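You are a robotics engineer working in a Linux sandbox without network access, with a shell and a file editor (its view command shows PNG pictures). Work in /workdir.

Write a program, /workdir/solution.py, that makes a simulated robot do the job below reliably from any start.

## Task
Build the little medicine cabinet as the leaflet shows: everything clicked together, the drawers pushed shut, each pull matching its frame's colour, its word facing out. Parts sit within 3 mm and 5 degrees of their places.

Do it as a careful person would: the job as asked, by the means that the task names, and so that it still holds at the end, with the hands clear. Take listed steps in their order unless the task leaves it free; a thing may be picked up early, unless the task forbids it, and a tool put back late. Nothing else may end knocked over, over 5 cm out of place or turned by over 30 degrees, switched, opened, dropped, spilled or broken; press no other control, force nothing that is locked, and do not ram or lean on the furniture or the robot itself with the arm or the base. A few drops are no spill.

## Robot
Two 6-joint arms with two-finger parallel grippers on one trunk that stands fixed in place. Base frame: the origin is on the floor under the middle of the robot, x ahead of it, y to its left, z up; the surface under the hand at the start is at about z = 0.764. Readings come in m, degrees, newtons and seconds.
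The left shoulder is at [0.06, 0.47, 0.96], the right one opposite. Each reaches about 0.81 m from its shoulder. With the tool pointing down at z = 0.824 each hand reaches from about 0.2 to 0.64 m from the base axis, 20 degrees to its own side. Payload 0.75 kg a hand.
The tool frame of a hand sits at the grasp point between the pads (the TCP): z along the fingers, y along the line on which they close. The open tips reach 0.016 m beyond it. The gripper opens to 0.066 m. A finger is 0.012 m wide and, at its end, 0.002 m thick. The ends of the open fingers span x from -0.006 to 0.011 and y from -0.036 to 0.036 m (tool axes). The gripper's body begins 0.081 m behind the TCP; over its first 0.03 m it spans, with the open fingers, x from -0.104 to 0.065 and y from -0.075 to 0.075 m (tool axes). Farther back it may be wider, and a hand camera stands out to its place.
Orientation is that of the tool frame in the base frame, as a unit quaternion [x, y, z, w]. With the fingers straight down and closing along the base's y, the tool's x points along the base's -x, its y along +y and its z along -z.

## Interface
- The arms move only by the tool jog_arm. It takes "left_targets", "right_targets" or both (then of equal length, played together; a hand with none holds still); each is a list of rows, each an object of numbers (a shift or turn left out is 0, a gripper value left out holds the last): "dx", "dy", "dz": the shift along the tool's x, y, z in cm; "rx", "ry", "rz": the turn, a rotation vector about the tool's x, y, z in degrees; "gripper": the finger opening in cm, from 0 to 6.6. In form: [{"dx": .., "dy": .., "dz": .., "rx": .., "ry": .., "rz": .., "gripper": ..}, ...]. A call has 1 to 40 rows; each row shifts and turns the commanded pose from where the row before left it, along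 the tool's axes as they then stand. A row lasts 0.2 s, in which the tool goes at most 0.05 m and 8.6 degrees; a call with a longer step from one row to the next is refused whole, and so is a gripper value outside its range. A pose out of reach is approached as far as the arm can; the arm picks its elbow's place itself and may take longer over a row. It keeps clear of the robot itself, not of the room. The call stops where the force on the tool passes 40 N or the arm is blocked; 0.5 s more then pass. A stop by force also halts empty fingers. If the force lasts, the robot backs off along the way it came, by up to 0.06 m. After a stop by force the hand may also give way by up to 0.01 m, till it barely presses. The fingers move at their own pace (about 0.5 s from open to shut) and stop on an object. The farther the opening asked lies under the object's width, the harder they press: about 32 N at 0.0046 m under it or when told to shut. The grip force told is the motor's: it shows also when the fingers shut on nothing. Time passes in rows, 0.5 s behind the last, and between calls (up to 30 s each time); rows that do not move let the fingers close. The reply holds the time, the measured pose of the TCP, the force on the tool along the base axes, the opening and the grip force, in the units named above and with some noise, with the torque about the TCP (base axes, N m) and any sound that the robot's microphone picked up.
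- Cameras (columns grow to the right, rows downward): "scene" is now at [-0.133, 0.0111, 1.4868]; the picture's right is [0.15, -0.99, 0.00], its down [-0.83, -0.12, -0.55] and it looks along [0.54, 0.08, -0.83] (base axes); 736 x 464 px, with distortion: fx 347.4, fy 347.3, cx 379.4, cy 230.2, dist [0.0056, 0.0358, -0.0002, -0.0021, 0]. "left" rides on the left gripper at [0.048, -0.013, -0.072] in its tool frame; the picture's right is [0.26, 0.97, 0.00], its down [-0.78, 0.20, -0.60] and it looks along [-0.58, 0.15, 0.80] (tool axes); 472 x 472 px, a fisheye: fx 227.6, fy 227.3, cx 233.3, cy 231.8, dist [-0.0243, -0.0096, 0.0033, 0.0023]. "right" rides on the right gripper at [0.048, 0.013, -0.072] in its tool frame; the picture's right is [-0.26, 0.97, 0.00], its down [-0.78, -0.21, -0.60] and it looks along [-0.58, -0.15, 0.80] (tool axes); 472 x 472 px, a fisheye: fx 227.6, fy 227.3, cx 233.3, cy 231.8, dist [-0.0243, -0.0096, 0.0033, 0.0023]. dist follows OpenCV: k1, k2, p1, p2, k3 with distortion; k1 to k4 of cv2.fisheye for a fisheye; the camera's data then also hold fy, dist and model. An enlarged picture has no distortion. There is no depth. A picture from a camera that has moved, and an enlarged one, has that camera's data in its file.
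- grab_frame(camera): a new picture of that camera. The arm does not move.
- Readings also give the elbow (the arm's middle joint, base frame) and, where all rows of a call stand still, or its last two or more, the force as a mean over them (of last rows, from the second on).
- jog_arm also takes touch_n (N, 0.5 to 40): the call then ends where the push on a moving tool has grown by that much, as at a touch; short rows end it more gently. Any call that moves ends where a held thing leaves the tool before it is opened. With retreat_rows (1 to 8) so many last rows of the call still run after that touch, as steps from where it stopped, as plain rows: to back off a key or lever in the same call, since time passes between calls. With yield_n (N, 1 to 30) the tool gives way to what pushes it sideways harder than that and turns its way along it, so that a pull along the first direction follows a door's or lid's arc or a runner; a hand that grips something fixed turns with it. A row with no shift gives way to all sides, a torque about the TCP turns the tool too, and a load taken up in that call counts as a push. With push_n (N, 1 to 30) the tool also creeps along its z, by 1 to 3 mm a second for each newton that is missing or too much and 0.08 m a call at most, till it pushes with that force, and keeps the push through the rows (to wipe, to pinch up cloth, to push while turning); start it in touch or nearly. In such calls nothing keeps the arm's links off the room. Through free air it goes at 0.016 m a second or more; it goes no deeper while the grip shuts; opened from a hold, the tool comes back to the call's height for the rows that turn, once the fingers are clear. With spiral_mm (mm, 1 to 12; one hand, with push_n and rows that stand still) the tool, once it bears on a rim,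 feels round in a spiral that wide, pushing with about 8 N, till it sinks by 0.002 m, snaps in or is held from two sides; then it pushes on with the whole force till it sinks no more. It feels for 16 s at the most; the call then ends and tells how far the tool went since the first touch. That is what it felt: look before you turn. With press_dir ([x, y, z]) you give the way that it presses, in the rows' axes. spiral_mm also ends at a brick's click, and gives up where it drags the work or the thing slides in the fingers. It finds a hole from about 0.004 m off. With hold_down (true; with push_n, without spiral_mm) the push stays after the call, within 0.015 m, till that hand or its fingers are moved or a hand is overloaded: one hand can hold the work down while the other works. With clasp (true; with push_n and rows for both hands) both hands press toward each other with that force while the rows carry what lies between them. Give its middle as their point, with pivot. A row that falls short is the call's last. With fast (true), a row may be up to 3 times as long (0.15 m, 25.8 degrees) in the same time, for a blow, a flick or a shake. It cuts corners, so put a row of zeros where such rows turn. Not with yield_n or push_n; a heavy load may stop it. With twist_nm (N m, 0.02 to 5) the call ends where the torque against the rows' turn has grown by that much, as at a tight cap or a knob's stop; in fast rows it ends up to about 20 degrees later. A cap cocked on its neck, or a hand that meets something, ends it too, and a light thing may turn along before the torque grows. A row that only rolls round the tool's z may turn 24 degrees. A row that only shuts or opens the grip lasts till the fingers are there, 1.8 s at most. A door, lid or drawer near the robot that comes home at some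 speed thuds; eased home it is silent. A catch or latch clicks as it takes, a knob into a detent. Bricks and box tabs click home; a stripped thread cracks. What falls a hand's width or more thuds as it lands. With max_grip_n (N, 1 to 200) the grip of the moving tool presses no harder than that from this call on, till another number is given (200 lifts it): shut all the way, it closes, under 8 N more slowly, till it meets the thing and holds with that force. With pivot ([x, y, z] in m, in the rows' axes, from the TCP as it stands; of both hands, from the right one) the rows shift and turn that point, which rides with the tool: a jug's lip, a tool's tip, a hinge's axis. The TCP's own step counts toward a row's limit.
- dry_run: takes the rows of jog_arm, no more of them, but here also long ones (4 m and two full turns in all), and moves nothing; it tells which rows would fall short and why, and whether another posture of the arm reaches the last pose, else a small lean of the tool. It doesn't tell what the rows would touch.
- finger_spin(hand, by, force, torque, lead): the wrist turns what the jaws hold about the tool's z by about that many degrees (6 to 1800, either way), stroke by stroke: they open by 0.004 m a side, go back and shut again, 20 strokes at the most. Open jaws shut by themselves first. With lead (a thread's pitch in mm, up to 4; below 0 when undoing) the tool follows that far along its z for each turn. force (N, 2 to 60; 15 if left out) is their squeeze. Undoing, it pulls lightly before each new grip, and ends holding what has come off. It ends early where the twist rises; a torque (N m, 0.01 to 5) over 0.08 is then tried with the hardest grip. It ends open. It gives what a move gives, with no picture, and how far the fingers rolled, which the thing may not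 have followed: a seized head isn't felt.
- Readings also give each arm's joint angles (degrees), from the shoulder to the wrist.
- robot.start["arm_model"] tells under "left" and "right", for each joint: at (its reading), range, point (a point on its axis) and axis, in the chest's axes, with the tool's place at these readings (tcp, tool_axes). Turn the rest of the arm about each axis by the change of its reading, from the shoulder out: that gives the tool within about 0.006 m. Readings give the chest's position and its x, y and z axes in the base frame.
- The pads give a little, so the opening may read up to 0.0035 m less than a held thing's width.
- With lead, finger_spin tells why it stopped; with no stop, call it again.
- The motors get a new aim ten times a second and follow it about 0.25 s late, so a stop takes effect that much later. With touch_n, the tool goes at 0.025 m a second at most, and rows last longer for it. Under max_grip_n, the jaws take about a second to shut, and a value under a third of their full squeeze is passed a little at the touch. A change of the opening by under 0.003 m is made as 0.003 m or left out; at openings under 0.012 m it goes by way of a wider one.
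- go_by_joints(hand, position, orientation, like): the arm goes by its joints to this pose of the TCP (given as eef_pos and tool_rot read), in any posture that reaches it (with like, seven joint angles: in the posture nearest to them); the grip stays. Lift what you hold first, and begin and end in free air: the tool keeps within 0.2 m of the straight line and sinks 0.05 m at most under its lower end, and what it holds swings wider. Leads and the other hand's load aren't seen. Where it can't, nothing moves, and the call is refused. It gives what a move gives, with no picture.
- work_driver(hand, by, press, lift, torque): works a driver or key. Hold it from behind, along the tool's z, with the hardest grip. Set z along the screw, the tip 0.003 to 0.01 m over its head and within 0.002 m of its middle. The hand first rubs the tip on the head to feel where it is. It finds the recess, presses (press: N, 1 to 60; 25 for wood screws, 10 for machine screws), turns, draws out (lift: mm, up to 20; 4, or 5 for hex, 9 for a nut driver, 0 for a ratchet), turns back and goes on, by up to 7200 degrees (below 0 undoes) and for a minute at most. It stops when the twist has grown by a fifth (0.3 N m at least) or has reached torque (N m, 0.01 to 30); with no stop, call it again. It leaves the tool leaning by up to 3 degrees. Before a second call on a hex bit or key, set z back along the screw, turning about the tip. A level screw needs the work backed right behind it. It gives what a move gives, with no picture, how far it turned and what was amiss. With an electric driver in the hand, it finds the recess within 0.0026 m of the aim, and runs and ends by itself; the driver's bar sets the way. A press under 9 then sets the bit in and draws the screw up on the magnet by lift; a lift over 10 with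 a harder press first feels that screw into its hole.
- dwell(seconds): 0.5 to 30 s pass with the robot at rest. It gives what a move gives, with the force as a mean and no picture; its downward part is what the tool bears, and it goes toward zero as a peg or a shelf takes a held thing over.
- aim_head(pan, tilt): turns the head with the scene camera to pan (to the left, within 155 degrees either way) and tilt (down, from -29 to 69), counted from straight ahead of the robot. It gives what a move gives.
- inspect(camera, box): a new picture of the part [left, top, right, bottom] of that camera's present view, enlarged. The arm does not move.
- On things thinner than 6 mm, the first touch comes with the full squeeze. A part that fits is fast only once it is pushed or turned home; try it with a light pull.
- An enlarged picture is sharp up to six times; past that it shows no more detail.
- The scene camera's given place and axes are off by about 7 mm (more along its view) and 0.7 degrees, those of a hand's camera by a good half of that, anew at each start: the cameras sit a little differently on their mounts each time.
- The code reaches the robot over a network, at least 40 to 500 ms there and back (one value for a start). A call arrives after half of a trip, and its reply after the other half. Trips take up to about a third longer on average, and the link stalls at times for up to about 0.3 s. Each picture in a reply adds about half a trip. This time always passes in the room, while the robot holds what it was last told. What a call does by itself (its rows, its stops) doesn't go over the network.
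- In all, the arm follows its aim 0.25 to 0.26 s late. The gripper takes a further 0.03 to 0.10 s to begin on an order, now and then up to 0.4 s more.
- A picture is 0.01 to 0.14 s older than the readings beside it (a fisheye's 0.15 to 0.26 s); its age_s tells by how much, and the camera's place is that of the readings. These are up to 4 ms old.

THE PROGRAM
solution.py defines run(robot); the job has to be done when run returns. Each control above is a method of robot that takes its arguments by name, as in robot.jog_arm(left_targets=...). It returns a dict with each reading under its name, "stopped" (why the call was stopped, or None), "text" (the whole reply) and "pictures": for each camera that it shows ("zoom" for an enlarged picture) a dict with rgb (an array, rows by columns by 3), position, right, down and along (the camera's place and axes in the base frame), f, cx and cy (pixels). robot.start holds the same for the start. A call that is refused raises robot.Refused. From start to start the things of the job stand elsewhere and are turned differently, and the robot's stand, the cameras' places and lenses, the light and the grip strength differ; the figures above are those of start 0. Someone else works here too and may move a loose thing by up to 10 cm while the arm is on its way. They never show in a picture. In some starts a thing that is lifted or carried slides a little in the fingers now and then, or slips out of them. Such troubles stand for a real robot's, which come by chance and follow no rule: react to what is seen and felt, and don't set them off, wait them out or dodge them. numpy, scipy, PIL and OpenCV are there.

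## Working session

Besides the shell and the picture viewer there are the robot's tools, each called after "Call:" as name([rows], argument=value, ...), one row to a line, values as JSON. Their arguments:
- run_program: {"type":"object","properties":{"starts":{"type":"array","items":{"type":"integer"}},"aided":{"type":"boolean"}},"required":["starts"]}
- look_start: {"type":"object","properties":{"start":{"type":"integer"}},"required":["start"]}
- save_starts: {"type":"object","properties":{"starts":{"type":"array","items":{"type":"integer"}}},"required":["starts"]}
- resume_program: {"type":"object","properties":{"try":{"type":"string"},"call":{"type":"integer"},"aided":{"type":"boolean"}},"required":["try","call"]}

Start 0 reads:
time_s: 0.0
left_eef_pos: [0.3926, 0.4518, 1.0411]
left_tool_rot: [0.0, 1.0, 0.001, -0.008]
left_wrist_force: [0.2, -0.5, 0.6]
left_torque: [0.02, 0.0, 0.0]
left_finger_gap: 0.066
left_grip_force: 0.1
left_joint angles: [3.2, -4.3, 0.0, 98.6, -0.1, 86.5, 3.1]
left_elbow: [0.097, 0.4682, 1.2641]
right_eef_pos: [0.352, -0.0058, 0.9925]
right_tool_rot: [-0.002, 1.0, -0.008, -0.005]
right_wrist_force: [-1.2, -1.1, -1.2]
right_torque: [0.03, -0.01, -0.04]
right_finger_gap: 0.066
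right_grip_force: 0.1
right_joint angles: [57.8, 47.5, 0.0, 28.4, 0.0, 105.2, 57.5]
right_elbow: [0.199, -0.249, 1.1188]
chest position: [0.0, 0.0, 0.96]
chest axes: [[1.0, 0.0, 0.0], [0.0, 1.0, 0.0], [0.0, 0.0, 1.0]]
head pan, tilt: [8.5, 56.6]
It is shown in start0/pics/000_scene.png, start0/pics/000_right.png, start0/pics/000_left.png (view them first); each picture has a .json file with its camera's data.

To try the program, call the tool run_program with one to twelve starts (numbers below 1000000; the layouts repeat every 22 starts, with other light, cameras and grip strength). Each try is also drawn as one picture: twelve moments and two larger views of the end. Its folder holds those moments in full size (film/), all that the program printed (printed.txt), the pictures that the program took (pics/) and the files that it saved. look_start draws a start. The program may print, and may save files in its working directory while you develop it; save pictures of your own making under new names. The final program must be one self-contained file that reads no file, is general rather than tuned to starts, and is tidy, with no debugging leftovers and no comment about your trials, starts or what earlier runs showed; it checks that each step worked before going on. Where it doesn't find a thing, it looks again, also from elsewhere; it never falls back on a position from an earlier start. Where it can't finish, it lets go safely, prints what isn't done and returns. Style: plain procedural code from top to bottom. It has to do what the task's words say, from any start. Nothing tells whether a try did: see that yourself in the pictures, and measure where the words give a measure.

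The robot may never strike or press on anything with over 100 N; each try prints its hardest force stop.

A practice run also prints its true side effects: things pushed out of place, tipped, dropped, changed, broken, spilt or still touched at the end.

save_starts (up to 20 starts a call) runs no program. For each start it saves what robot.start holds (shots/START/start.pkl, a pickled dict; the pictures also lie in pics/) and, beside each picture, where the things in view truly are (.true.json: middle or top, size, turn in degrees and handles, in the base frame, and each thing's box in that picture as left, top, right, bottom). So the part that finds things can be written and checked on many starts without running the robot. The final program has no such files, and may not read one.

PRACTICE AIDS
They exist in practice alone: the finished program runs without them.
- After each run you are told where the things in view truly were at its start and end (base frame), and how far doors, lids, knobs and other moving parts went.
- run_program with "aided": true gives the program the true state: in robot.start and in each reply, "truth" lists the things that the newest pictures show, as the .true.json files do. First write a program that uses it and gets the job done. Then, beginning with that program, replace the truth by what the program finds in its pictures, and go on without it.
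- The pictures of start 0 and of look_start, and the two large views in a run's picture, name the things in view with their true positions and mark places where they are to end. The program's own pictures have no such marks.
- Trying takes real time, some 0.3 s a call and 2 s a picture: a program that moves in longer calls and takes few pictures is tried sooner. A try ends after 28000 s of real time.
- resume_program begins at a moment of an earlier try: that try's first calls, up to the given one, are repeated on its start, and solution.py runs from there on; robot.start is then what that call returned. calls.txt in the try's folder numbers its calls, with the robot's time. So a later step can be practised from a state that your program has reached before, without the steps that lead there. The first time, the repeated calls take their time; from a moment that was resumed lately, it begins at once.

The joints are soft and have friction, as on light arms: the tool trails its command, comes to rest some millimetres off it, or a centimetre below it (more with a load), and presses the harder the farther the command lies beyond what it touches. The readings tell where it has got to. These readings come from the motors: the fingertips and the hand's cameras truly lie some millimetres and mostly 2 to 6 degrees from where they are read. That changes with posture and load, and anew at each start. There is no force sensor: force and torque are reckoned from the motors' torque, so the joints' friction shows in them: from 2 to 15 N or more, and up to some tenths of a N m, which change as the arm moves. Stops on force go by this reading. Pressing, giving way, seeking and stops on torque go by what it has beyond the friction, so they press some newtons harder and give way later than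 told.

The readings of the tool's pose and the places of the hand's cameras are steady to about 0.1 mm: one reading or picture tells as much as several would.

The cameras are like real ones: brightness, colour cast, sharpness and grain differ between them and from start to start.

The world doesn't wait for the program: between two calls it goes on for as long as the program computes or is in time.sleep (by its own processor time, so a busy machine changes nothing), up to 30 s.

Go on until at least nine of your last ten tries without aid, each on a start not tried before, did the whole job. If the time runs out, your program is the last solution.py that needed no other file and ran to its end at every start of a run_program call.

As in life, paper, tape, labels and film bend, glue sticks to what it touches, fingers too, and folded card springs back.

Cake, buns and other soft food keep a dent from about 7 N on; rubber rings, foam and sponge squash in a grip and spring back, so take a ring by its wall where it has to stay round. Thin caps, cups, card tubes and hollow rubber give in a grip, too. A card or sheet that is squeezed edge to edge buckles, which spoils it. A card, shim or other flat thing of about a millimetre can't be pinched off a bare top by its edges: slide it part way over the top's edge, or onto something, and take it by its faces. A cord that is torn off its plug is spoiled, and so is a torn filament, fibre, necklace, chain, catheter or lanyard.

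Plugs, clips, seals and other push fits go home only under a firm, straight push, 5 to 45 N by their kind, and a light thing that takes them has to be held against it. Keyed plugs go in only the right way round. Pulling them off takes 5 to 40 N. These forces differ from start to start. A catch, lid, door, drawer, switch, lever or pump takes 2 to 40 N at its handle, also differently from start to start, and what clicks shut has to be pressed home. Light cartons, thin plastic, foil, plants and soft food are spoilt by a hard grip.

```bash
cd /workdir; ls -laR . | head -50; cat start0/pics/*.json; nproc; free -g; python3 -V
```

```text
.:
total 16
drwxr-xr-x  4 agent agent 4096 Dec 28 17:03 .
drwxr-xr-x 22 root  root  4096 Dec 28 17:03 ..
drwxr-xr-x  2 agent agent 4096 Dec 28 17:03 pics
drwxr-xr-x  3 agent agent 4096 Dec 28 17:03 start0

./pics:
total 8
drwxr-xr-x 2 agent agent 4096 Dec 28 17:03 .
drwxr-xr-x 4 agent agent 4096 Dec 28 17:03 ..

./start0:
total 12
drwxr-xr-x 3 agent agent 4096 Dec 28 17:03 .
drwxr-xr-x 4 agent agent 4096 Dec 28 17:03 ..
drwxr-xr-x 2 agent agent 4096 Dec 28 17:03 pics

./start0/pics:
total 1148
drwxr-xr-x 2 agent agent   4096 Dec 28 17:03 .
drwxr-xr-x 3 agent agent   4096 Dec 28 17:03 ..
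-rw-r--r-- 1 agent agent    273 Jan  1  1970 000_left.json
-rw-r--r-- 1 agent agent 306993 Jan  1  1970 000_left.png
-rw-r--r-- 1 agent agent    275 Jan  1  1970 000_right.json
-rw-r--r-- 1 agent agent 304181 Jan  1  1970 000_right.png
-rw-r--r-- 1 agent agent    275 Jan  1  1970 000_scene.json
-rw-r--r-- 1 agent agent 538766 Jan  1  1970 000_scene.png
{"position": [0.3451, 0.4391, 1.1143], "right": [-0.2547, 0.967, 0.0043], "down": [0.785, 0.2043, 0.5849], "along": [0.5647, 0.1524, -0.8111], "f": 227.6, "cx": 233.3, "cy": 231.8, "fy": 227.3, "dist": [-0.0243, -0.0096, 0.0033, 0.0023], "model": "fisheye", "age_s": 0.236}{"position": [0.3045, 0.0089, 1.065], "right": [0.252, 0.9675, -0.0188], "down": [0.7825, -0.1923, 0.5921], "along": [0.5693, -0.1639, -0.8057], "f": 227.6, "cx": 233.3, "cy": 231.8, "fy": 227.3, "dist": [-0.0243, -0.0096, 0.0033, 0.0023], "model": "fisheye", "age_s": 0.203}{"position": [-0.133, 0.0111, 1.4868], "right": [0.1478, -0.989, 0.0], "down": [-0.8258, -0.1234, -0.5504], "along": [0.5443, 0.0814, -0.8349], "f": 347.4, "cx": 379.4, "cy": 230.2, "fy": 347.3, "dist": [0.0056, 0.0358, -0.0002, -0.0021, 0], "model": "radial", "age_s": 0.03}2
               total        used        free      shared  buff/cache   available
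Mem:               3           0           3           0           0           3
Swap:              0           0           0
Python 3.13.15
```

View /workdir/start0/pics/000_scene.png

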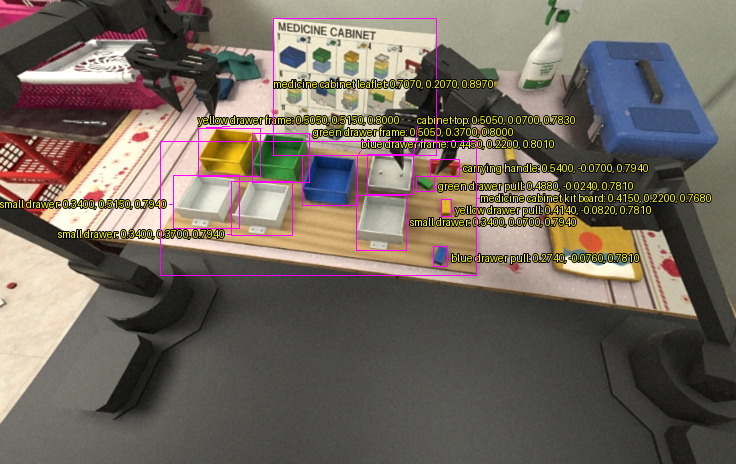

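View /workdir/start0/pics/000_right.png

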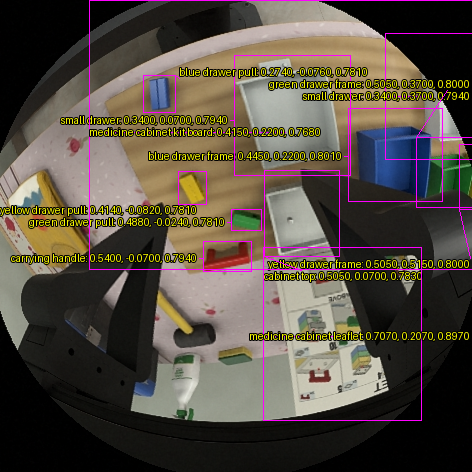

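View /workdir/start0/pics/000_left.png

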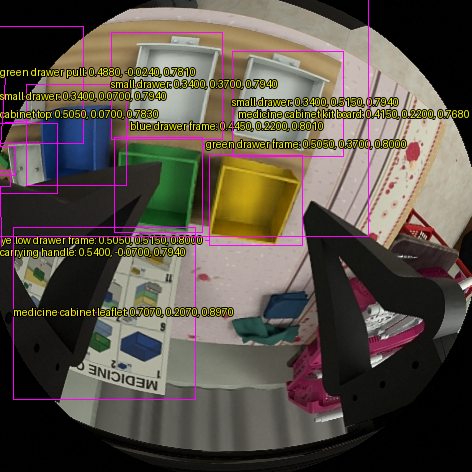

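Call:
save_starts(starts=[0,1,2,3,4,5,6,7,8,9,10,11,12,13,14,15,16,17,18,19])

```text
shots/0: start.pkl, pics/000_scene.true.json, pics/000_right.true.json, pics/000_left.true.json
shots/1: start.pkl, pics/000_scene.true.json, pics/000_right.true.json, pics/000_left.true.json
shots/2: start.pkl, pics/000_scene.true.json, pics/000_right.true.json, pics/000_left.true.json
shots/3: start.pkl, pics/000_scene.true.json, pics/000_right.true.json, pics/000_left.true.json
shots/4: start.pkl, pics/000_scene.true.json, pics/000_right.true.json, pics/000_left.true.json
shots/5: start.pkl, pics/000_scene.true.json, pics/000_right.true.json, pics/000_left.true.json
shots/6: start.pkl, pics/000_scene.true.json, pics/000_right.true.json, pics/000_left.true.json
shots/7: start.pkl, pics/000_scene.true.json, pics/000_right.true.json, pics/000_left.true.json
shots/8: start.pkl, pics/000_scene.true.json, pics/000_right.true.json, pics/000_left.true.json
shots/9: start.pkl, pics/000_scene.true.json, pics/000_right.true.json, pics/000_left.true.json
shots/10: start.pkl, pics/000_scene.true.json, pics/000_right.true.json, pics/000_left.true.json
shots/11: start.pkl, pics/000_scene.true.json, pics/000_right.true.json, pics/000_left.true.json
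shots/12: start.pkl, pics/000_scene.true.json, pics/000_right.true.json, pics/000_left.true.json
shots/13: start.pkl, pics/000_scene.true.json, pics/000_right.true.json, pics/000_left.true.json
shots/14: start.pkl, pics/000_scene.true.json, pics/000_right.true.json, pics/000_left.true.json
shots/15: start.pkl, pics/000_scene.true.json, pics/000_right.true.json, pics/000_left.true.json
shots/16: start.pkl, pics/000_scene.true.json, pics/000_right.true.json, pics/000_left.true.json
shots/17: start.pkl, pics/000_scene.true.json, pics/000_right.true.json, pics/000_left.true.json
shots/18: start.pkl, pics/000_scene.true.json, pics/000_right.true.json, pics/000_left.true.json
shots/19: start.pkl, pics/000_scene.true.json, pics/000_right.true.json, pics/000_left.true.json
```

Call:
look_start(start=1)

```text
time_s: 0.0
left_eef_pos: [0.3923, 0.3626, 1.0324]
left_tool_rot: [0.001, 1.0, 0.002, -0.006]
left_wrist_force: [1.0, 0.7, -0.5]
left_torque: [-0.01, 0.05, -0.02]
left_finger_gap: 0.0661
left_grip_force: 0.0
left_joint angles: [17.9, -1.2, 0.0, 96.7, 0.1, 85.3, 17.7]
left_elbow: [0.1109, 0.454, 1.261]
right_eef_pos: [0.3522, -0.0148, 1.0141]
right_tool_rot: [-0.003, 1.0, -0.007, -0.005]
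right_wrist_force: [0.9, 0.9, 1.4]
right_torque: [-0.07, 0.04, 0.02]
right_finger_gap: 0.0661
right_grip_force: 0.0
right_joint angles: [57.3, 46.4, 0.0, 26.2, 0.1, 108.5, 56.9]
right_elbow: [0.2001, -0.2529, 1.124]
chest position: [-0.0, 0.0001, 0.9601]
chest axes: [[1.0, 0.0, 0.0], [0.0, 1.0, 0.0], [0.0, 0.0, 1.0]]
head pan, tilt: [27.4, 58.6]
pictures: runs/002_start1/pics/000_scene.png, runs/002_start1/pics/000_right.png, runs/002_start1/pics/000_left.png
```

```bash
cd /workdir; ls shots/0 shots/0/pics; cat shots/0/pics/000_scene.true.json; python3 -c "
import pickle
d=pickle.load(open('shots/0/start.pkl','rb'))
for k,v in d.items():
    if k=='pictures':
        for c,p in v.items(): print(c,{a:(b if a!='rgb' else b.shape) for a,b in p.items()})
    else: print(k,v)
"; pip list 2>/dev/null
```

```text
shots/0:
pics
start.pkl

shots/0/pics:
000_left.json
000_left.png
000_left.true.json
000_right.json
000_right.png
000_right.true.json
000_scene.json
000_scene.png
000_scene.true.json
{"time_s": 0.0, "things": [{"name": "blue drawer frame", "centre": [0.445, 0.22, 0.801], "size": [0.112, 0.116, 0.056], "yaw": -90.0, "tilt": 0, "foot_top_z": [0.773, 0.829], "box": [302, 155, 357, 205]}, {"name": "small drawer", "centre": [0.34, 0.515, 0.794], "size": [0.11, 0.133, 0.042], "yaw": -90.0, "tilt": 0, "foot_top_z": [0.773, 0.815], "box": [173, 175, 239, 228]}, {"name": "small drawer", "centre": [0.34, 0.37, 0.794], "size": [0.11, 0.133, 0.042], "yaw": -90.0, "tilt": 0, "foot_top_z": [0.773, 0.815], "box": [231, 181, 292, 235]}, {"name": "small drawer", "centre": [0.34, 0.07, 0.794], "size": [0.11, 0.133, 0.042], "yaw": -90.0, "tilt": 0, "foot_top_z": [0.773, 0.815], "box": [356, 195, 406, 250]}, {"name": "green drawer frame", "centre": [0.505, 0.37, 0.8], "size": [0.112, 0.116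, 0.055], "yaw": -90.0, "tilt": 0, "foot_top_z": [0.773, 0.828], "box": [252, 133, 309, 182]}, {"name": "yellow drawer frame", "centre": [0.505, 0.515, 0.8], "size": [0.112, 0.116, 0.055], "yaw": -90.0, "tilt": 0, "foot_top_z": [0.773, 0.828], "box": [198, 128, 260, 176]}, {"name": "cabinet top", "centre": [0.505, 0.07, 0.783], "size": [0.112, 0.116, 0.021], "yaw": -90.0, "tilt": 0, "foot_top_z": [0.773, 0.794], "box": [367, 154, 413, 194]}, {"name": "carrying handle", "centre": [0.54, -0.07, 0.794], "size": [0.076, 0.016, 0.042], "yaw": -90.0, "tilt": 0, "foot_top_z": [0.773, 0.815], "box": [430, 159, 459, 176]}, {"name": "blue drawer pull", "centre": [0.274, -0.076, 0.781], "size": [0.042, 0.016, 0.021], "yaw": 165.0, "tilt": 90, "foot_top_z": [0.773, 0.789], "box": [433, 246, 447, 266]}, {"name": "green drawer pull", "centre": [0.488, -0.024, 0.781], "size": [0.042, 0.016, 0.021], "yaw": 57.0, "tilt": 90, "foot_top_z": [0.773, 0.789], "box": [416, 176, 434, 191]}, {"name": "yellow drawer pull", "centre": [0.414, -0.082, 0.781], "size": [0.042, 0.016, 0.021], "yaw": 6.0, "tilt": 90, "foot_top_z": [0.773, 0.789], "box": [441, 199, 451, 216]}, {"name": "medicine cabinet kit board", "centre": [0.415, 0.22, 0.768], "size": [0.76, 0.34, 0.009], "yaw": -90.0, "tilt": 0, "foot_top_z": [0.764, 0.773], "box": [160, 141, 476, 275]}, {"name": "medicine cabinet leaflet", "centre": [0.707, 0.207, 0.897], "size": [0.42, 0.193, 0.265], "yaw": -92.0, "tilt": 0, "foot_top_z": [0.764, 1.029], "box": [273, 18, 436, 155]}]}stopped None
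text time_s: 0.0
left_eef_pos: [0.3926, 0.4518, 1.0411]
left_tool_rot: [0.0, 1.0, 0.001, -0.008]
left_wrist_force: [0.2, -0.5, 0.6]
left_torque: [0.02, 0.0, 0.0]
left_finger_gap: 0.066
left_grip_force: 0.1
left_joint angles: [3.2, -4.3, 0.0, 98.6, -0.1, 86.5, 3.1]
left_elbow: [0.097, 0.4682, 1.2641]
right_eef_pos: [0.352, -0.0058, 0.9925]
right_tool_rot: [-0.002, 1.0, -0.008, -0.005]
right_wrist_force: [-1.2, -1.1, -1.2]
right_torque: [0.03, -0.01, -0.04]
right_finger_gap: 0.066
right_grip_force: 0.1
right_joint angles: [57.8, 47.5, 0.0, 28.4, 0.0, 105.2, 57.5]
right_elbow: [0.199, -0.249, 1.1188]
chest position: [0.0, 0.0, 0.96]
chest axes: [[1.0, 0.0, 0.0], [0.0, 1.0, 0.0], [0.0, 0.0, 1.0]]
head pan, tilt: [8.5, 56.6]
time_s 0.0
left_eef_pos [0.3926, 0.4518, 1.0411]
left_tool_rot [0.0, 1.0, 0.001, -0.008]
left_wrist_force [0.2, -0.5, 0.6]
left_torque [0.02, 0.0, 0.0]
left_finger_gap 0.066
left_grip_force 0.1
left_joint angles [3.2, -4.3, 0.0, 98.6, -0.1, 86.5, 3.1]
left_elbow [0.097, 0.4682, 1.2641]
right_eef_pos [0.352, -0.0058, 0.9925]
right_tool_rot [-0.002, 1.0, -0.008, -0.005]
right_wrist_force [-1.2, -1.1, -1.2]
right_torque [0.03, -0.01, -0.04]
right_finger_gap 0.066
right_grip_force 0.1
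right_joint angles [57.8, 47.5, 0.0, 28.4, 0.0, 105.2, 57.5]
right_elbow [0.199, -0.249, 1.1188]
chest position [0.0, 0.0, 0.96]
chest axes [[1.0, 0.0, 0.0], [0.0, 1.0, 0.0], [0.0, 0.0, 1.0]]
head pan, tilt [8.5, 56.6]
scene {'position': array([-0.133 ,  0.0111,  1.4868]), 'right': array([ 0.1478, -0.989 ,  0.    ]), 'down': array([-0.8258, -0.1234, -0.5504]), 'along': array([ 0.5443,  0.0814, -0.8349]), 'f': 347.4, 'cx': 379.4, 'cy': 230.2, 'fy': 347.3, 'dist': array([ 0.0056,  0.0358, -0.0002, -0.0021,  0.    ]), 'model': 'radial', 'age_s': 0.03, 'rgb': (464, 736, 3)}
right {'position': array([0.3045, 0.0089, 1.065 ]), 'right': array([ 0.252 ,  0.9675, -0.0188]), 'down': array([ 0.7825, -0.1923,  0.5921]), 'along': array([ 0.5693, -0.1639, -0.8057]), 'f': 227.6, 'cx': 233.3, 'cy': 231.8, 'fy': 227.3, 'dist': array([-0.0243, -0.0096,  0.0033,  0.0023]), 'model': 'fisheye', 'age_s': 0.203, 'rgb': (472, 472, 3)}
left {'position': array([0.3451, 0.4391, 1.1143]), 'right': array([-0.2547,  0.967 ,  0.0043]), 'down': array([0.785 , 0.2043, 0.5849]), 'along': array([ 0.5647,  0.1524, -0.8111]), 'f': 227.6, 'cx': 233.3, 'cy': 231.8, 'fy': 227.3, 'dist': array([-0.0243, -0.0096,  0.0033,  0.0023]), 'model': 'fisheye', 'age_s': 0.236, 'rgb': (472, 472, 3)}
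arm_model {'left': {'at': [3.19, -4.28, 0.0, 98.63, -0.06, 86.55, 3.1], 'range': [[-175.0, 175.0], [-104.0, 70.0], [0.0, 0.0], [2.0, 178.0], [-175.0, 175.0], [-105.0, 126.0], [-175.0, 175.0]], 'point': [[0.06, 0.47, -0.048], [0.06, 0.47, 0.0], [0.06, 0.47, 0.0], [0.0969, 0.4679, 0.3036], [0.2961, 0.4568, 0.2884], [0.3956, 0.4513, 0.2808], [0.394, 0.4515, 0.1761]], 'axis': [[0.0, 0.0, -1.0], [0.0556, 0.9985, 0.0], [0.0, 0.0, 0.0], [0.0556, 0.9985, 0.0], [-0.9956, 0.0555, 0.0759], [0.0557, 0.9984, 0.001], [0.0157, -0.0019, 0.9999]], 'slides': [False, False, False, False, False, False, False], 'tcp': [0.3926, 0.4517, 0.0811], 'tool_axes': [[-0.9999, 0.0008, 0.0149], [0.0009, 1.0, 0.0019], [-0.0149, 0.0019, -0.9999]]}, 'right': {'at': [57.82, 47.47, 0.0, 28.4, 0.03, 105.21, 57.54], 'range': [[-175.0, 175.0], [-104.0, 70.0], [0.0, 0.0], [2.0, 178.0], [-175.0, 175.0], [-105.0, 126.0], [-175.0, 175.0]], 'point': [[0.06, -0.47, -0.048], [0.06, -0.47, 0.0], [0.06, -0.47, 0.0], [0.1992, -0.2488, 0.1589], [0.3025, -0.0847, 0.2078], [0.3541, -0.0026, 0.2322], [0.353, -0.0042, 0.1275]], 'axis': [[0.0, 0.0, 1.0], [-0.8464, 0.5326, 0.0], [0.0, 0.0, 0.0], [-0.8464, 0.5326, 0.0], [0.5165, 0.8208, 0.2442], [-0.8465, 0.5325, 0.0006], [-0.0105, -0.0156, -0.9998]], 'slides': [False, False, False, False, False, False, False], 'tcp': [0.3521, -0.0057, 0.0325], 'tool_axes': [[-0.9999, -0.0042, 0.0098], [-0.0043, 0.9999, -0.0155], [-0.0097, -0.0156, -0.9998]]}}
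```

View /workdir/runs/002_start1/pics/000_scene.png

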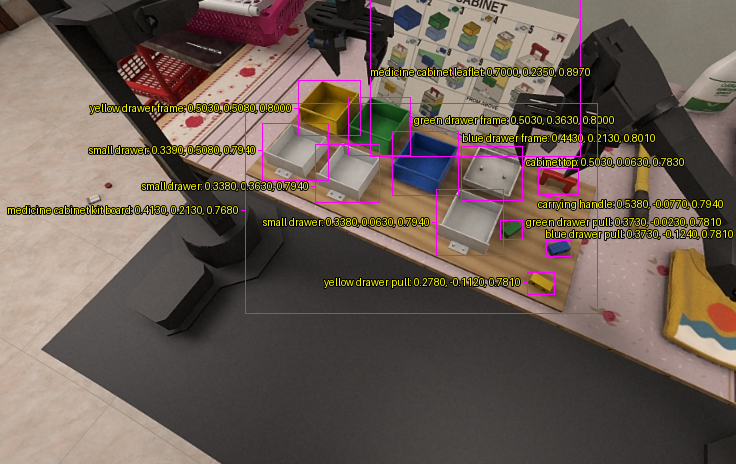

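```bash
cd /workdir; python3 -c "
import json,pickle
for s in range(20):
    seen={}
    for c in ['scene','right','left']:
        d=json.load(open(f'shots/{s}/pics/000_{c}.true.json'))
        for t in d['things']:
            seen[(t['name'],tuple(t['centre']))]=t
    p=pickle.load(open(f'shots/{s}/start.pkl','rb'))
    print('START',s,p['left_eef_pos'],p['right_eef_pos'],p['head pan, tilt'],p['pictures']['scene']['position'],p['pictures']['scene']['f'],p['pictures']['right']['f'])
    for k,t in sorted(seen.items()): print('   ',t['name'],t['centre'],t['size'],t['yaw'],t['tilt'])
" | head -150
cat > solution.py <<'E'
import numpy as np
def run(robot):
    r=robot.jog_arm(right_targets=[{"dy":-4,"dz":-1}]*7, left_targets=[{"dy":2,"dz":-1}]*7)
    print(r['text'])
    r=robot.aim_head(pan=14,tilt=45)
    print(r['text'])
    r=robot.grab_frame(camera='scene')
    print(r['text'])
    p=r['pictures']['scene']
    def proj(P):
        d=np.array(P)-p['position']
        return p['cx']+p['f']*d@p['right']/(d@p['along']), p['cy']+p['f']*d@p['down']/(d@p['along'])
    u,v=proj([0.707,0.207,0.897])
    for box in [[u-100,v-70,u+100,v+70],[u-95,v-60,u-5,v],[u-10,v-60,u+80,v],[u-90,v-15,u,v+45],[u-10,v-15,u+80,v+45],[u-90,v+20,u,v+80],[u-10,v+20,u+80,v+80]]:
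        r=robot.inspect(camera='scene',box=[int(b) for b in box])
        print(r['text'], {k:(x if k!='rgb' else x.shape) for k,x in r['pictures']['zoom'].items()})
    for P in [[0.445,0.22,0.8],[0.505,0.37,0.8],[0.34,0.37,0.8],[0.505,0.07,0.78],[0.34,0.07,0.79],[0.5,-0.05,0.78],[0.3,-0.07,0.78]]:
        u,v=proj(P)
        r=robot.inspect(camera='scene',box=[int(b) for b in [u-45,v-35,u+45,v+35]])
E
```

```text
START 0 [0.3926, 0.4518, 1.0411] [0.352, -0.0058, 0.9925] [8.5, 56.6] [-0.133   0.0111  1.4868] 347.4 227.6
    blue drawer frame [0.445, 0.22, 0.801] [0.112, 0.116, 0.056] -90.0 0
    blue drawer pull [0.274, -0.076, 0.781] [0.042, 0.016, 0.021] 165.0 90
    cabinet top [0.505, 0.07, 0.783] [0.112, 0.116, 0.021] -90.0 0
    carrying handle [0.54, -0.07, 0.794] [0.076, 0.016, 0.042] -90.0 0
    green drawer frame [0.505, 0.37, 0.8] [0.112, 0.116, 0.055] -90.0 0
    green drawer pull [0.488, -0.024, 0.781] [0.042, 0.016, 0.021] 57.0 90
    medicine cabinet kit board [0.415, 0.22, 0.768] [0.76, 0.34, 0.009] -90.0 0
    medicine cabinet leaflet [0.707, 0.207, 0.897] [0.42, 0.193, 0.265] -92.0 0
    small drawer [0.34, 0.07, 0.794] [0.11, 0.133, 0.042] -90.0 0
    small drawer [0.34, 0.37, 0.794] [0.11, 0.133, 0.042] -90.0 0
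    small drawer [0.34, 0.515, 0.794] [0.11, 0.133, 0.042] -90.0 0
    yellow drawer frame [0.505, 0.515, 0.8] [0.112, 0.116, 0.055] -90.0 0
    yellow drawer pull [0.414, -0.082, 0.781] [0.042, 0.016, 0.021] 6.0 90
START 1 [0.3923, 0.3626, 1.0324] [0.3522, -0.0148, 1.0141] [27.4, 58.6] [-0.1428  0.0333  1.4842] 380.7 227.6
    blue drawer frame [0.443, 0.213, 0.801] [0.112, 0.116, 0.056] -90.0 0
    blue drawer pull [0.373, -0.124, 0.781] [0.042, 0.016, 0.021] 134.0 90
    cabinet top [0.503, 0.063, 0.783] [0.112, 0.116, 0.021] -90.0 0
    carrying handle [0.538, -0.077, 0.794] [0.076, 0.016, 0.042] -90.0 0
    green drawer frame [0.503, 0.363, 0.8] [0.112, 0.116, 0.055] -90.0 0
    green drawer pull [0.373, -0.023, 0.781] [0.042, 0.016, 0.021] -29.0 90
    medicine cabinet kit board [0.413, 0.213, 0.768] [0.76, 0.34, 0.009] -90.0 0
    medicine cabinet leaflet [0.7, 0.235, 0.897] [0.42, 0.193, 0.265] -91.0 0
    small drawer [0.338, 0.063, 0.794] [0.11, 0.133, 0.042] -90.0 0
    small drawer [0.338, 0.363, 0.794] [0.11, 0.133, 0.042] -90.0 0
    small drawer [0.339, 0.508, 0.794] [0.11, 0.133, 0.042] -90.0 0
    yellow drawer frame [0.503, 0.508, 0.8] [0.112, 0.116, 0.055] -90.0 0
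    yellow drawer pull [0.278, -0.112, 0.781] [0.042, 0.016, 0.021] 81.0 90
START 2 [0.3233, 0.3476, 1.1243] [0.3514, -0.0286, 0.9929] [13.2, 49.0] [-0.126   0.019   1.4973] 386.3 227.6
    blue drawer frame [0.445, 0.22, 0.801] [0.112, 0.116, 0.056] -90.0 0
    blue drawer pull [0.404, -0.117, 0.781] [0.042, 0.016, 0.021] 158.0 90
    cabinet top [0.496, 0.061, 0.783] [0.112, 0.116, 0.021] -143.0 0
    carrying handle [0.54, -0.07, 0.794] [0.076, 0.016, 0.042] -90.0 0
    green drawer frame [0.505, 0.37, 0.8] [0.112, 0.116, 0.055] -90.0 0
    green drawer pull [0.472, -0.091, 0.781] [0.042, 0.016, 0.021] 61.0 90
    medicine cabinet kit board [0.415, 0.22, 0.768] [0.76, 0.34, 0.009] -90.0 0
    small drawer [0.334, 0.06, 0.794] [0.11, 0.133, 0.042] 7.0 0
    small drawer [0.34, 0.37, 0.794] [0.11, 0.133, 0.042] -90.0 0
    small drawer [0.341, 0.515, 0.794] [0.11, 0.133, 0.042] -90.0 0
    yellow drawer frame [0.505, 0.515, 0.8] [0.112, 0.116, 0.055] -90.0 0
    yellow drawer pull [0.262, -0.09, 0.781] [0.042, 0.016, 0.021] -102.0 90
START 3 [0.3795, 0.302, 1.0328] [0.2882, 0.0023, 1.0323] [22.4, 50.9] [-0.1318  0.0309  1.4946] 378.2 227.6
    blue drawer frame [0.445, 0.22, 0.801] [0.112, 0.116, 0.056] -90.0 0
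    blue drawer pull [0.419, -0.043, 0.781] [0.042, 0.016, 0.021] -48.0 90
    cabinet top [0.505, 0.07, 0.783] [0.112, 0.116, 0.021] -90.0 0
    carrying handle [0.54, -0.07, 0.794] [0.076, 0.016, 0.042] -90.0 0
    green drawer frame [0.505, 0.37, 0.8] [0.112, 0.116, 0.055] -90.0 0
    green drawer pull [0.487, -0.108, 0.781] [0.042, 0.016, 0.021] -54.0 90
    medicine cabinet kit board [0.415, 0.22, 0.768] [0.76, 0.34, 0.009] -90.0 0
    medicine cabinet leaflet [0.703, 0.21, 0.897] [0.42, 0.193, 0.265] -92.0 0
    small drawer [0.34, 0.07, 0.794] [0.11, 0.133, 0.042] -90.0 0
    small drawer [0.34, 0.37, 0.794] [0.11, 0.133, 0.042] -90.0 0
    small drawer [0.34, 0.515, 0.794] [0.11, 0.133, 0.042] -90.0 0
    yellow drawer frame [0.505, 0.515, 0.8] [0.112, 0.116, 0.055] -90.0 0
    yellow drawer pull [0.283, -0.094, 0.781] [0.042, 0.016, 0.021] 108.0 90
START 4 [0.3666, 0.1986, 1.0188] [0.341, -0.0867, 0.9937] [9.4, 51.4] [-0.1273  0.0132  1.494 ] 322.6 227.6
    blue drawer frame [0.445, 0.12, 0.801] [0.112, 0.116, 0.056] -90.0 0
    blue drawer pull [0.393, -0.079, 0.781] [0.042, 0.016, 0.021] 136.0 90
    cabinet top [0.505, -0.03, 0.783] [0.112, 0.116, 0.021] -90.0 0
    carrying handle [0.54, -0.17, 0.794] [0.076, 0.016, 0.042] -90.0 0
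    green drawer frame [0.505, 0.27, 0.8] [0.112, 0.116, 0.055] -90.0 0
    green drawer pull [0.445, -0.128, 0.781] [0.042, 0.016, 0.021] 76.0 90
    medicine cabinet kit board [0.415, 0.12, 0.768] [0.76, 0.34, 0.009] -90.0 0
    medicine cabinet leaflet [0.704, 0.134, 0.897] [0.42, 0.193, 0.265] -89.0 0
    small drawer [0.302, -0.056, 0.794] [0.11, 0.133, 0.042] -178.0 0
    small drawer [0.34, 0.27, 0.794] [0.11, 0.133, 0.042] -90.0 0
    small drawer [0.34, 0.415, 0.794] [0.11, 0.133, 0.042] -90.0 0
    yellow drawer frame [0.505, 0.415, 0.8] [0.112, 0.116, 0.055] -90.0 0
    yellow drawer pull [0.306, -0.183, 0.781] [0.042, 0.016, 0.021] -108.0 90
START 5 [0.3697, 0.3552, 1.0338] [0.2885, 0.0045, 1.0534] [12.0, 42.8] [-0.1199  0.0186  1.5067] 291.2 227.6
    blue drawer frame [0.445, 0.22, 0.801] [0.112, 0.116, 0.056] -90.0 0
    blue drawer pull [0.411, 0.062, 0.781] [0.042, 0.016, 0.021] 1.0 90
    cabinet top [0.505, 0.07, 0.783] [0.112, 0.116, 0.021] -90.0 0
    carrying handle [0.54, -0.07, 0.794] [0.076, 0.016, 0.042] -90.0 0
    green drawer frame [0.505, 0.37, 0.8] [0.112, 0.116, 0.055] -90.0 0
    green drawer pull [0.41, 0.02, 0.781] [0.042, 0.016, 0.021] -4.0 90
    medicine cabinet kit board [0.415, 0.22, 0.768] [0.76, 0.34, 0.009] -90.0 0
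    medicine cabinet leaflet [0.706, 0.23, 0.897] [0.42, 0.193, 0.265] -89.0 0
    small drawer [0.291, 0.044, 0.794] [0.11, 0.133, 0.042] 176.0 0
    small drawer [0.34, 0.37, 0.794] [0.11, 0.133, 0.042] -90.0 0
    small drawer [0.34, 0.515, 0.794] [0.11, 0.133, 0.042] -90.0 0
    yellow drawer frame [0.505, 0.515, 0.8] [0.112, 0.116, 0.055] -90.0 0
    yellow drawer pull [0.404, -0.071, 0.781] [0.042, 0.016, 0.021] 116.0 90
START 6 [0.3762, 0.3253, 1.1056] [0.3521, -0.0019, 0.9926] [6.2, 57.8] [-0.1339  0.008   1.4853] 291.5 227.6
    blue drawer frame [0.439, 0.227, 0.801] [0.112, 0.116, 0.056] -90.0 0
    blue drawer pull [0.323, -0.132, 0.781] [0.042, 0.016, 0.021] 25.0 90
    cabinet top [0.439, 0.079, 0.783] [0.112, 0.116, 0.021] 177.0 0
    carrying handle [0.533, -0.063, 0.794] [0.076, 0.016, 0.042] -90.0 0
    green drawer frame [0.499, 0.377, 0.8] [0.112, 0.116, 0.055] -90.0 0
    green drawer pull [0.397, -0.074, 0.781] [0.042, 0.016, 0.021] -153.0 90
    medicine cabinet kit board [0.409, 0.227, 0.768] [0.76, 0.34, 0.009] -90.0 0
    medicine cabinet leaflet [0.701, 0.185, 0.897] [0.42, 0.193, 0.265] -92.0 0
    small drawer [0.282, 0.052, 0.794] [0.11, 0.133, 0.042] -172.0 0
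    small drawer [0.334, 0.377, 0.794] [0.11, 0.133, 0.042] -90.0 0
    small drawer [0.335, 0.522, 0.794] [0.11, 0.133, 0.042] -90.0 0
    yellow drawer frame [0.499, 0.522, 0.8] [0.112, 0.116, 0.055] -90.0 0
    yellow drawer pull [0.491, -0.08, 0.781] [0.042, 0.016, 0.021] -61.0 90
START 7 [0.372, 0.3867, 1.1087] [0.3529, 0.0006, 0.9922] [30.9, 49.0] [-0.1356  0.0428  1.4973] 379.4 227.6
    blue drawer frame [0.443, 0.222, 0.801] [0.112, 0.116, 0.056] -90.0 0
    blue drawer pull [0.374, -0.103, 0.781] [0.042, 0.016, 0.021] -123.0 90
    cabinet top [0.503, 0.072, 0.783] [0.112, 0.116, 0.021] -90.0 0
    carrying handle [0.538, -0.068, 0.794] [0.076, 0.016, 0.042] -90.0 0
    green drawer frame [0.503, 0.372, 0.8] [0.112, 0.116, 0.055] -90.0 0
    green drawer pull [0.413, -0.051, 0.781] [0.042, 0.016, 0.021] 157.0 90
    medicine cabinet kit board [0.413, 0.222, 0.768] [0.76, 0.34, 0.009] -90.0 0
    medicine cabinet leaflet [0.705, 0.22, 0.897] [0.42, 0.193, 0.265] -90.0 0
    small drawer [0.307, 0.06, 0.794] [0.11, 0.133, 0.042] 63.0 0
    small drawer [0.339, 0.372, 0.794] [0.11, 0.133, 0.042] -90.0 0
    small drawer [0.339, 0.517, 0.794] [0.11, 0.133, 0.042] -90.0 0
    yellow drawer frame [0.503, 0.517, 0.8] [0.112, 0.116, 0.055] -90.0 0
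    yellow drawer pull [0.326, -0.12, 0.781] [0.042, 0.016, 0.021] -96.0 90
START 8 [0.347, 0.2331, 1.0616] [0.3282, -0.1296, 1.0541] [9.6, 42.3] [-0.1188  0.015   1.5074] 274.7 227.6
    blue drawer frame [0.445, 0.12, 0.801] [0.112, 0.116, 0.056] -90.0 0
    blue drawer pull [0.423, -0.205, 0.781] [0.042, 0.016, 0.021] -15.0 90
    cabinet top [0.507, -0.039, 0.783] [0.112, 0.116, 0.021] 14.0 0
    carrying handle [0.54, -0.17, 0.794] [0.076, 0.016, 0.042] -90.0 0
    green drawer frame [0.505, 0.27, 0.8] [0.112, 0.116, 0.055] -90.0 0
    green drawer pull [0.321, -0.137, 0.781] [0.042, 0.016, 0.021] 134.0 90
    medicine cabinet kit board [0.415, 0.12, 0.768] [0.76, 0.34, 0.009] -90.0 0
    medicine cabinet leaflet [0.705, 0.12, 0.897] [0.42, 0.193, 0.265] -90.0 0
    small drawer [0.34, -0.03, 0.794] [0.11, 0.133, 0.042] -90.0 0
    small drawer [0.34, 0.27, 0.794] [0.11, 0.133, 0.042] -90.0 0
    small drawer [0.34, 0.415, 0.794] [0.11, 0.133, 0.042] -90.0 0
    yellow drawer frame [0.505, 0.415, 0.8] [0.112, 0.116, 0.055] -90.0 0
    yellow drawer pull [0.342, -0.193, 0.781] [0.042, 0.016, 0.021] -166.0 90
START 9 [0.3289, 0.2586, 1.1123] [0.2857, -0.0392, 1.0682] [30.1, 54.6] [-0.1402  0.0387  1.4894] 309.0 227.6
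    blue drawer frame [0.445, 0.22, 0.801] [0.112, 0.116, 0.056] -90.0 0
    blue drawer pull [0.369, -0.066, 0.781] [0.042, 0.016, 0.021] -90.0 90
    cabinet top [0.505, 0.07, 0.783] [0.112, 0.116, 0.021] -90.0 0
    carrying handle [0.54, -0.07, 0.794] [0.076, 0.016, 0.042] -90.0 0
    green drawer frame [0.505, 0.37, 0.8] [0.112, 0.116, 0.055] -90.0 0
    green drawer pull [0.42, -0.126, 0.781] [0.042, 0.016, 0.021] 49.0 90
    medicine cabinet kit board [0.415, 0.22, 0.768] [0.76, 0.34, 0.009] -90.0 0
    small drawer [0.324, 0.057, 0.794] [0.11, 0.133, 0.042] -20.0 0
    small drawer [0.34, 0.37, 0.794] [0.11, 0.133, 0.042] -90.0 0
    small drawer [0.34, 0.515, 0.794] [0.11, 0.133, 0.042] -90.0 0
    yellow drawer frame [0.505, 0.515, 0.8] [0.112, 0.116, 0.055] -90.0 0
    yellow drawer pull [0.309, -0.131, 0.781] [0.042, 0.016, 0.021] -164.0 90
START 10 [0.3485, 0.2306, 1.0809] [0.3434, -0.0782, 1.0254] [21.9, 56.6] [-0.1374  0.028   1.4868] 294.6 227.6
    blue drawer frame [0.445, 0.12, 0.801] [0.112, 0.116, 0.056] -90.0 0
    blue drawer pull [0.345, -0.141, 0.781] [0.042, 0.016, 0.021] -147.0 90
    cabinet top [0.505, -0.03, 0.783] [0.112, 0.116, 0.021] -90.0 0
    carrying handle [0.54, -0.17, 0.794] [0.076, 0.016, 0.042] -90.0 0
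    green drawer frame [0.505, 0.27, 0.8] [0.112, 0.116, 0.055] -90.0 0
    green drawer pull [0.471, -0.19, 0.781] [0.042, 0.016, 0.021] -147.0 90
    medicine cabinet kit board [0.415, 0.12, 0.768] [0.76, 0.34, 0.009] -90.0 0
    medicine cabinet leaflet [0.705, 0.12, 0.897] [0.42, 0.193, 0.265] -90.0 0
    small drawer [0.34, -0.03, 0.794] [0.11, 0.133, 0.042] -90.0 0
    small drawer [0.34, 0.27, 0.794] [0.11, 0.133, 0.042] -90.0 0
    small drawer [0.34, 0.415, 0.794] [0.11, 0.133, 0.042] -90.0 0Exception ignored on flushing sys.stdout:
BrokenPipeError: [Errno 32] Broken pipe
```

Call:
run_program(starts=[0], aided=true)

```text
start 0: the program ran to its end; ended at 6 s after 17 calls; force stops 0; side effects: none; picture: runs/003_start0/film.png
truly, at the start (base frame, m): blue drawer frame middle [0.445, 0.22, 0.801], turned -90.0 degrees; small drawer middle [0.34, 0.515, 0.794], turned -90.0 degrees; small drawer middle [0.34, 0.37, 0.794], turned -90.0 degrees; small drawer middle [0.34, 0.07, 0.794], turned -90.0 degrees; green drawer frame middle [0.505, 0.37, 0.8], turned -90.0 degrees; yellow drawer frame middle [0.505, 0.515, 0.8], turned -90.0 degrees; cabinet top middle [0.505, 0.07, 0.783], turned -90.0 degrees; carrying handle middle [0.54, -0.07, 0.794], turned -90.0 degrees; blue drawer pull middle [0.274, -0.076, 0.781], turned 165.0 degrees; green drawer pull middle [0.488, -0.024, 0.781], turned 57.0 degrees; yellow drawer pull middle [0.414, -0.082, 0.781], turned 6.0 degrees; medicine cabinet kit board middle [0.415, 0.22, 0.768], turned -90.0 degrees; medicine cabinet leaflet middle [0.707, 0.207, 0.897], turned -92.0 degrees
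truly, at the end (base frame, m): blue drawer frame middle [0.445, 0.22, 0.801], turned -90.0 degrees; small drawer middle [0.34, 0.515, 0.794], turned -90.0 degrees; small drawer middle [0.34, 0.37, 0.794], turned -90.0 degrees; small drawer middle [0.34, 0.07, 0.794], turned -90.0 degrees; green drawer frame middle [0.505, 0.37, 0.8], turned -90.0 degrees; yellow drawer frame middle [0.505, 0.515, 0.8], turned -90.0 degrees; cabinet top middle [0.505, 0.07, 0.783], turned -90.0 degrees; carrying handle middle [0.54, -0.07, 0.794], turned -90.0 degrees; blue drawer pull middle [0.274, -0.076, 0.781], turned 165.0 degrees; green drawer pull middle [0.488, -0.024, 0.781], turned 57.0 degrees; yellow drawer pull middle [0.414, -0.082, 0.781], turned 6.0 degrees; yellow t-shirt middle [0.377, -0.427, 0.775], its own corners (two of the hem, then the upper outer ends) [[0.486, -0.4, 0.777], [0.485, -0.475, 0.772], [0.406, -0.494, 0.773], [0.406, -0.364, 0.775]], the middle of its top edge [0.488, -0.423, 0.773], 29% lying open; right tool box catch middle [0.638, -0.427, 0.896], turned to 0.0 degrees (shut 0.0, open 100.0)
truly, parts that move: right tool box catch turns from 0 (shut) to 100 (open) degrees: 0 at the start, 0 to 0 on the way, 0 at the end
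ool_rot: [-0.003, 1.0, -0.003, -0.006]
right_wrist_force: [6.0, 4.3, 1.6]
right_torque: [0.1, -0.15, -0.02]
right_finger_gap: 0.066
right_grip_force: 0.1
right_joint angles: [32.5, -1.2, 0.0, 90.7, 0.0, 91.3, 32.1]
right_elbow: [0.105, -0.441, 1.261]
chest position: [0.0, 0.0, 0.96]
chest axes: [[1.0, 0.0, 0.0], [0.0, 1.0, 0.0], [0.0, 0.0, 1.0]]
head pan, tilt: [14.1, 44.9]
taken
3.30 times; it has an f, cx and cy of its own {'position': array([-0.1225,  0.0212,  1.5034]), 'right': array([ 0.2428, -0.9701,  0.    ]), 'down': array([-0.6849, -0.1714, -0.7082]), 'along': array([ 0.687,  0.172, -0.706]), 'f': 1144.7, 'cx': 345.7, 'cy': 421.7, 'age_s': 0.029, 'rgb': (461, 736, 3)}
7.68 times; it has an f, cx and cy of its own {'position': array([-0.1225,  0.0212,  1.5034]), 'right': array([ 0.2428, -0.9701,  0.    ]), 'down': array([-0.6848, -0.1714, -0.7082]), 'along': array([ 0.687,  0.172, -0.706]), 'f': 2669.4, 'cx': 700.0, 'cy': 907.2, 'age_s': 0.02, 'rgb': (461, 736, 3)}
7.68 times; it has an f, cx and cy of its own {'position': array([-0.1225,  0.0212,  1.5034]), 'right': array([ 0.2428, -0.9701,  0.    ]), 'down': array([-0.6848, -0.1714, -0.7082]), 'along': array([ 0.687,  0.172, -0.706]), 'f': 2669.4, 'cx': 48.0, 'cy': 907.8, 'age_s': 0.033, 'rgb': (461, 736, 3)}
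7.68 times; it has an f, cx and cy of its own {'position': array([-0.1225,  0.0212,  1.5034]), 'right': array([ 0.2428, -0.9701,  0.    ]), 'down': array([-0.6848, -0.1714, -0.7082]), 'along': array([ 0.687,  0.172, -0.706]), 'f': 2669.4, 'cx': 662.4, 'cy': 562.1, 'age_s': 0.024, 'rgb': (461, 736, 3)}
7.67 times; it has an f, cx and cy of its own {'position': array([-0.1225,  0.0212,  1.5034]), 'right': array([ 0.2428, -0.9701,  0.    ]), 'down': array([-0.6848, -0.1714, -0.7082]), 'along': array([ 0.687,  0.172, -0.706]), 'f': 2665.8, 'cx': 48.4, 'cy': 561.9, 'age_s': 0.047, 'rgb': (461, 736, 3)}
7.68 times; it has an f, cx and cy of its own {'position': array([-0.1225,  0.0212,  1.5034]), 'right': array([ 0.2428, -0.9701,  0.    ]), 'down': array([-0.6848, -0.1714, -0.7082]), 'along': array([ 0.687,  0.172, -0.706]), 'f': 2669.4, 'cx': 662.4, 'cy': 293.4, 'age_s': 0.038, 'rgb': (461, 736, 3)}
7.67 times; it has an f, cx and cy of its own {'position': array([-0.1225,  0.0212,  1.5034]), 'right': array([ 0.2428, -0.9701,  0.    ]), 'down': array([-0.6848, -0.1714, -0.7082]), 'along': array([ 0.687,  0.172, -0.706]), 'f': 2665.8, 'cx': 48.4, 'cy': 293.0, 'age_s': 0.028, 'rgb': (461, 736, 3)}
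```

```bash
cd /workdir; ls runs/003_start0 runs/003_start0/*/; cat runs/003_start0/calls.txt | head; python3 -m pip list 2>/dev/null; python3 -c "import cv2,scipy,numpy;print(cv2.__version__,scipy.__version__,numpy.__version__)"
```

```text
runs/003_start0:
calls.txt
film
film.png
pics
printed.txt
solution.py

runs/003_start0/film/:
00_0s.png
01_0s.png
02_0s.png
03_3s.png
04_3s.png
05_3s.png
06_3s.png
07_3s.png
08_3s.png
09_6s.png
10_6s.png
11_6s.png

runs/003_start0/pics/:
000_left.json
000_left.png
000_right.json
000_right.png
000_scene.json
000_scene.png
003_scene.json
003_scene.png
004_zoom.json
004_zoom.png
005_zoom.json
005_zoom.png
006_zoom.json
006_zoom.png
007_zoom.json
007_zoom.png
008_zoom.json
008_zoom.png
009_zoom.json
009_zoom.png
010_zoom.json
010_zoom.png
011_zoom.json
011_zoom.png
012_zoom.json
012_zoom.png
013_zoom.json
013_zoom.png
014_zoom.json
014_zoom.png
015_zoom.json
015_zoom.png
016_zoom.json
016_zoom.png
017_zoom.json
017_zoom.png
1 2.0 s jog_arm
2 3.3 s aim_head
3 3.4 s grab_frame
4 3.6 s inspect
5 3.8 s inspect
6 3.9 s inspect
7 4.1 s inspect
8 4.3 s inspect
9 4.5 s inspect
10 4.7 s inspect
4.12.0 1.16.1 2.3.5
```

View /workdir/runs/003_start0/film.png

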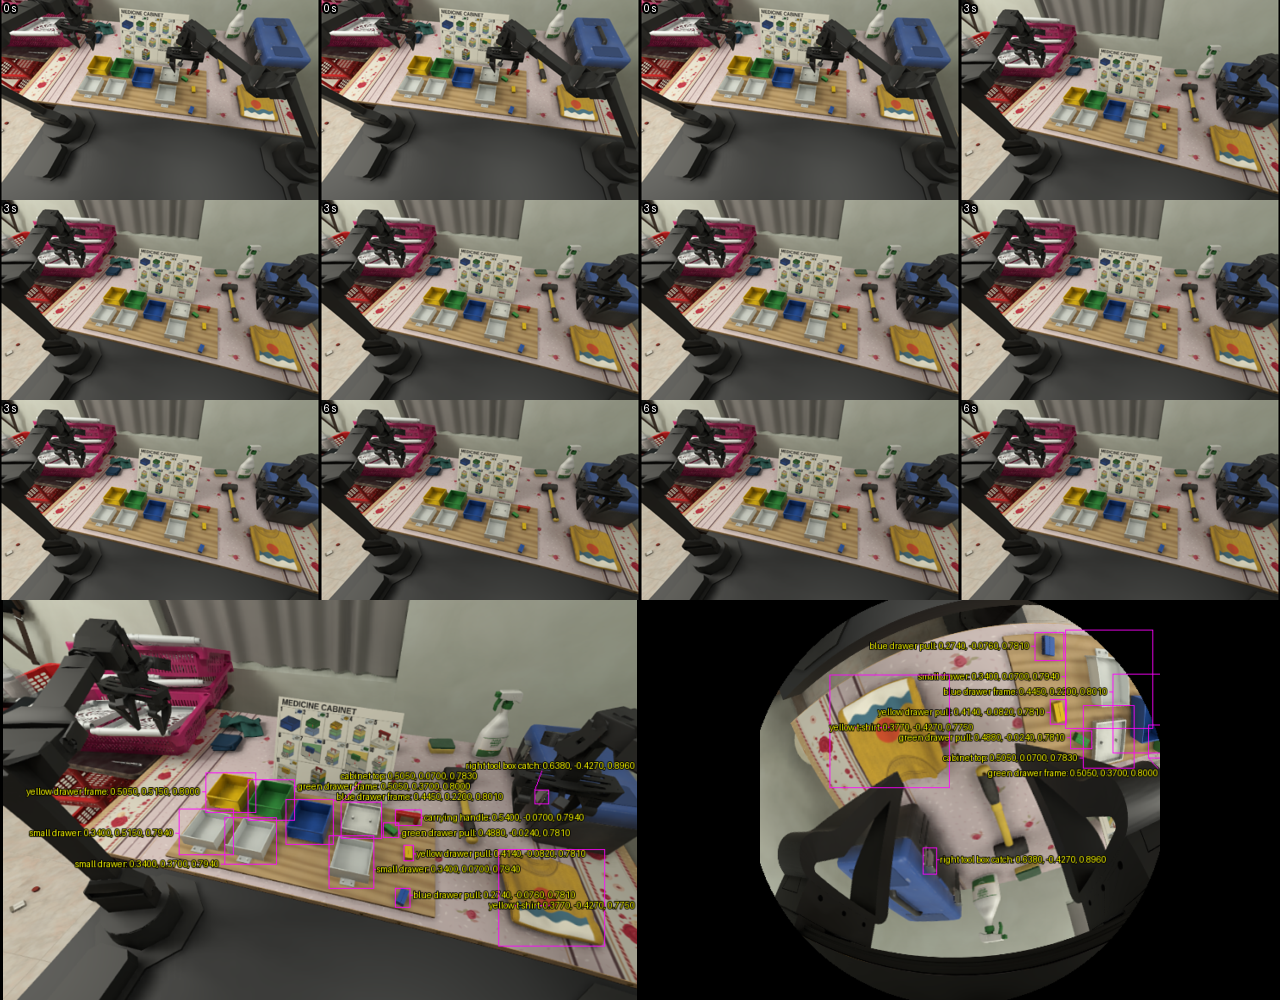

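View /workdir/runs/003_start0/pics/004_zoom.png

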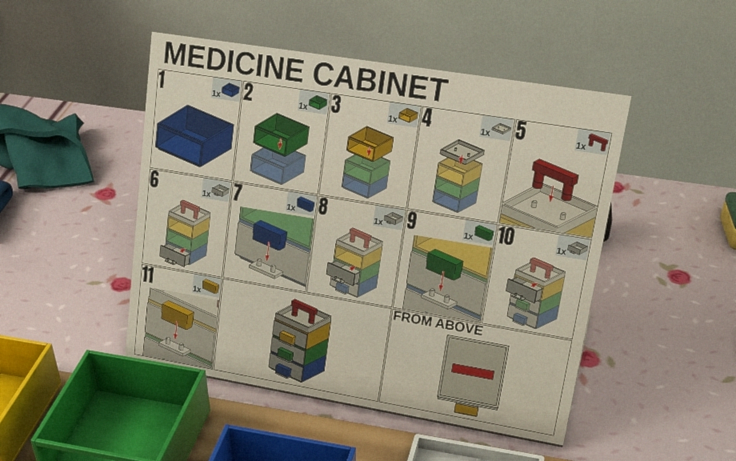

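```bash
cd /workdir; mkdir -p tools out; cat > tools/mont.py <<'E'
import sys,cv2,numpy as np
def mont(files,out,cols=2,scale=1.0):
    ims=[cv2.imread(f) if isinstance(f,str) else f for f in files]
    if scale!=1: ims=[cv2.resize(i,None,fx=scale,fy=scale,interpolation=cv2.INTER_CUBIC if scale>1 else cv2.INTER_AREA) for i in ims]
    h=max(i.shape[0] for i in ims); w=max(i.shape[1] for i in ims)
    rows=(len(ims)+cols-1)//cols
    M=np.zeros((rows*h,cols*w,3),np.uint8)
    for k,i in enumerate(ims):
        y,x=(k//cols)*h,(k%cols)*w
        M[y:y+i.shape[0],x:x+i.shape[1]]=i
        if isinstance(files[k],str): cv2.putText(M,'/'.join(files[k].split('/')[-1:]),(x+3,y+12),0,0.4,(0,255,255),1)
    cv2.imwrite(out,M)
if __name__=='__main__':
    mont(sys.argv[4:],sys.argv[1],int(sys.argv[2]),float(sys.argv[3]))
E
python3 tools/mont.py out/a.png 2 1 runs/003_start0/pics/00[5-9]_zoom.png runs/003_start0/pics/010_zoom.png;python3 tools/mont.py out/b.png 2 1 runs/003_start0/pics/01[1-6]_zoom.png
```

```text
(no output)
```

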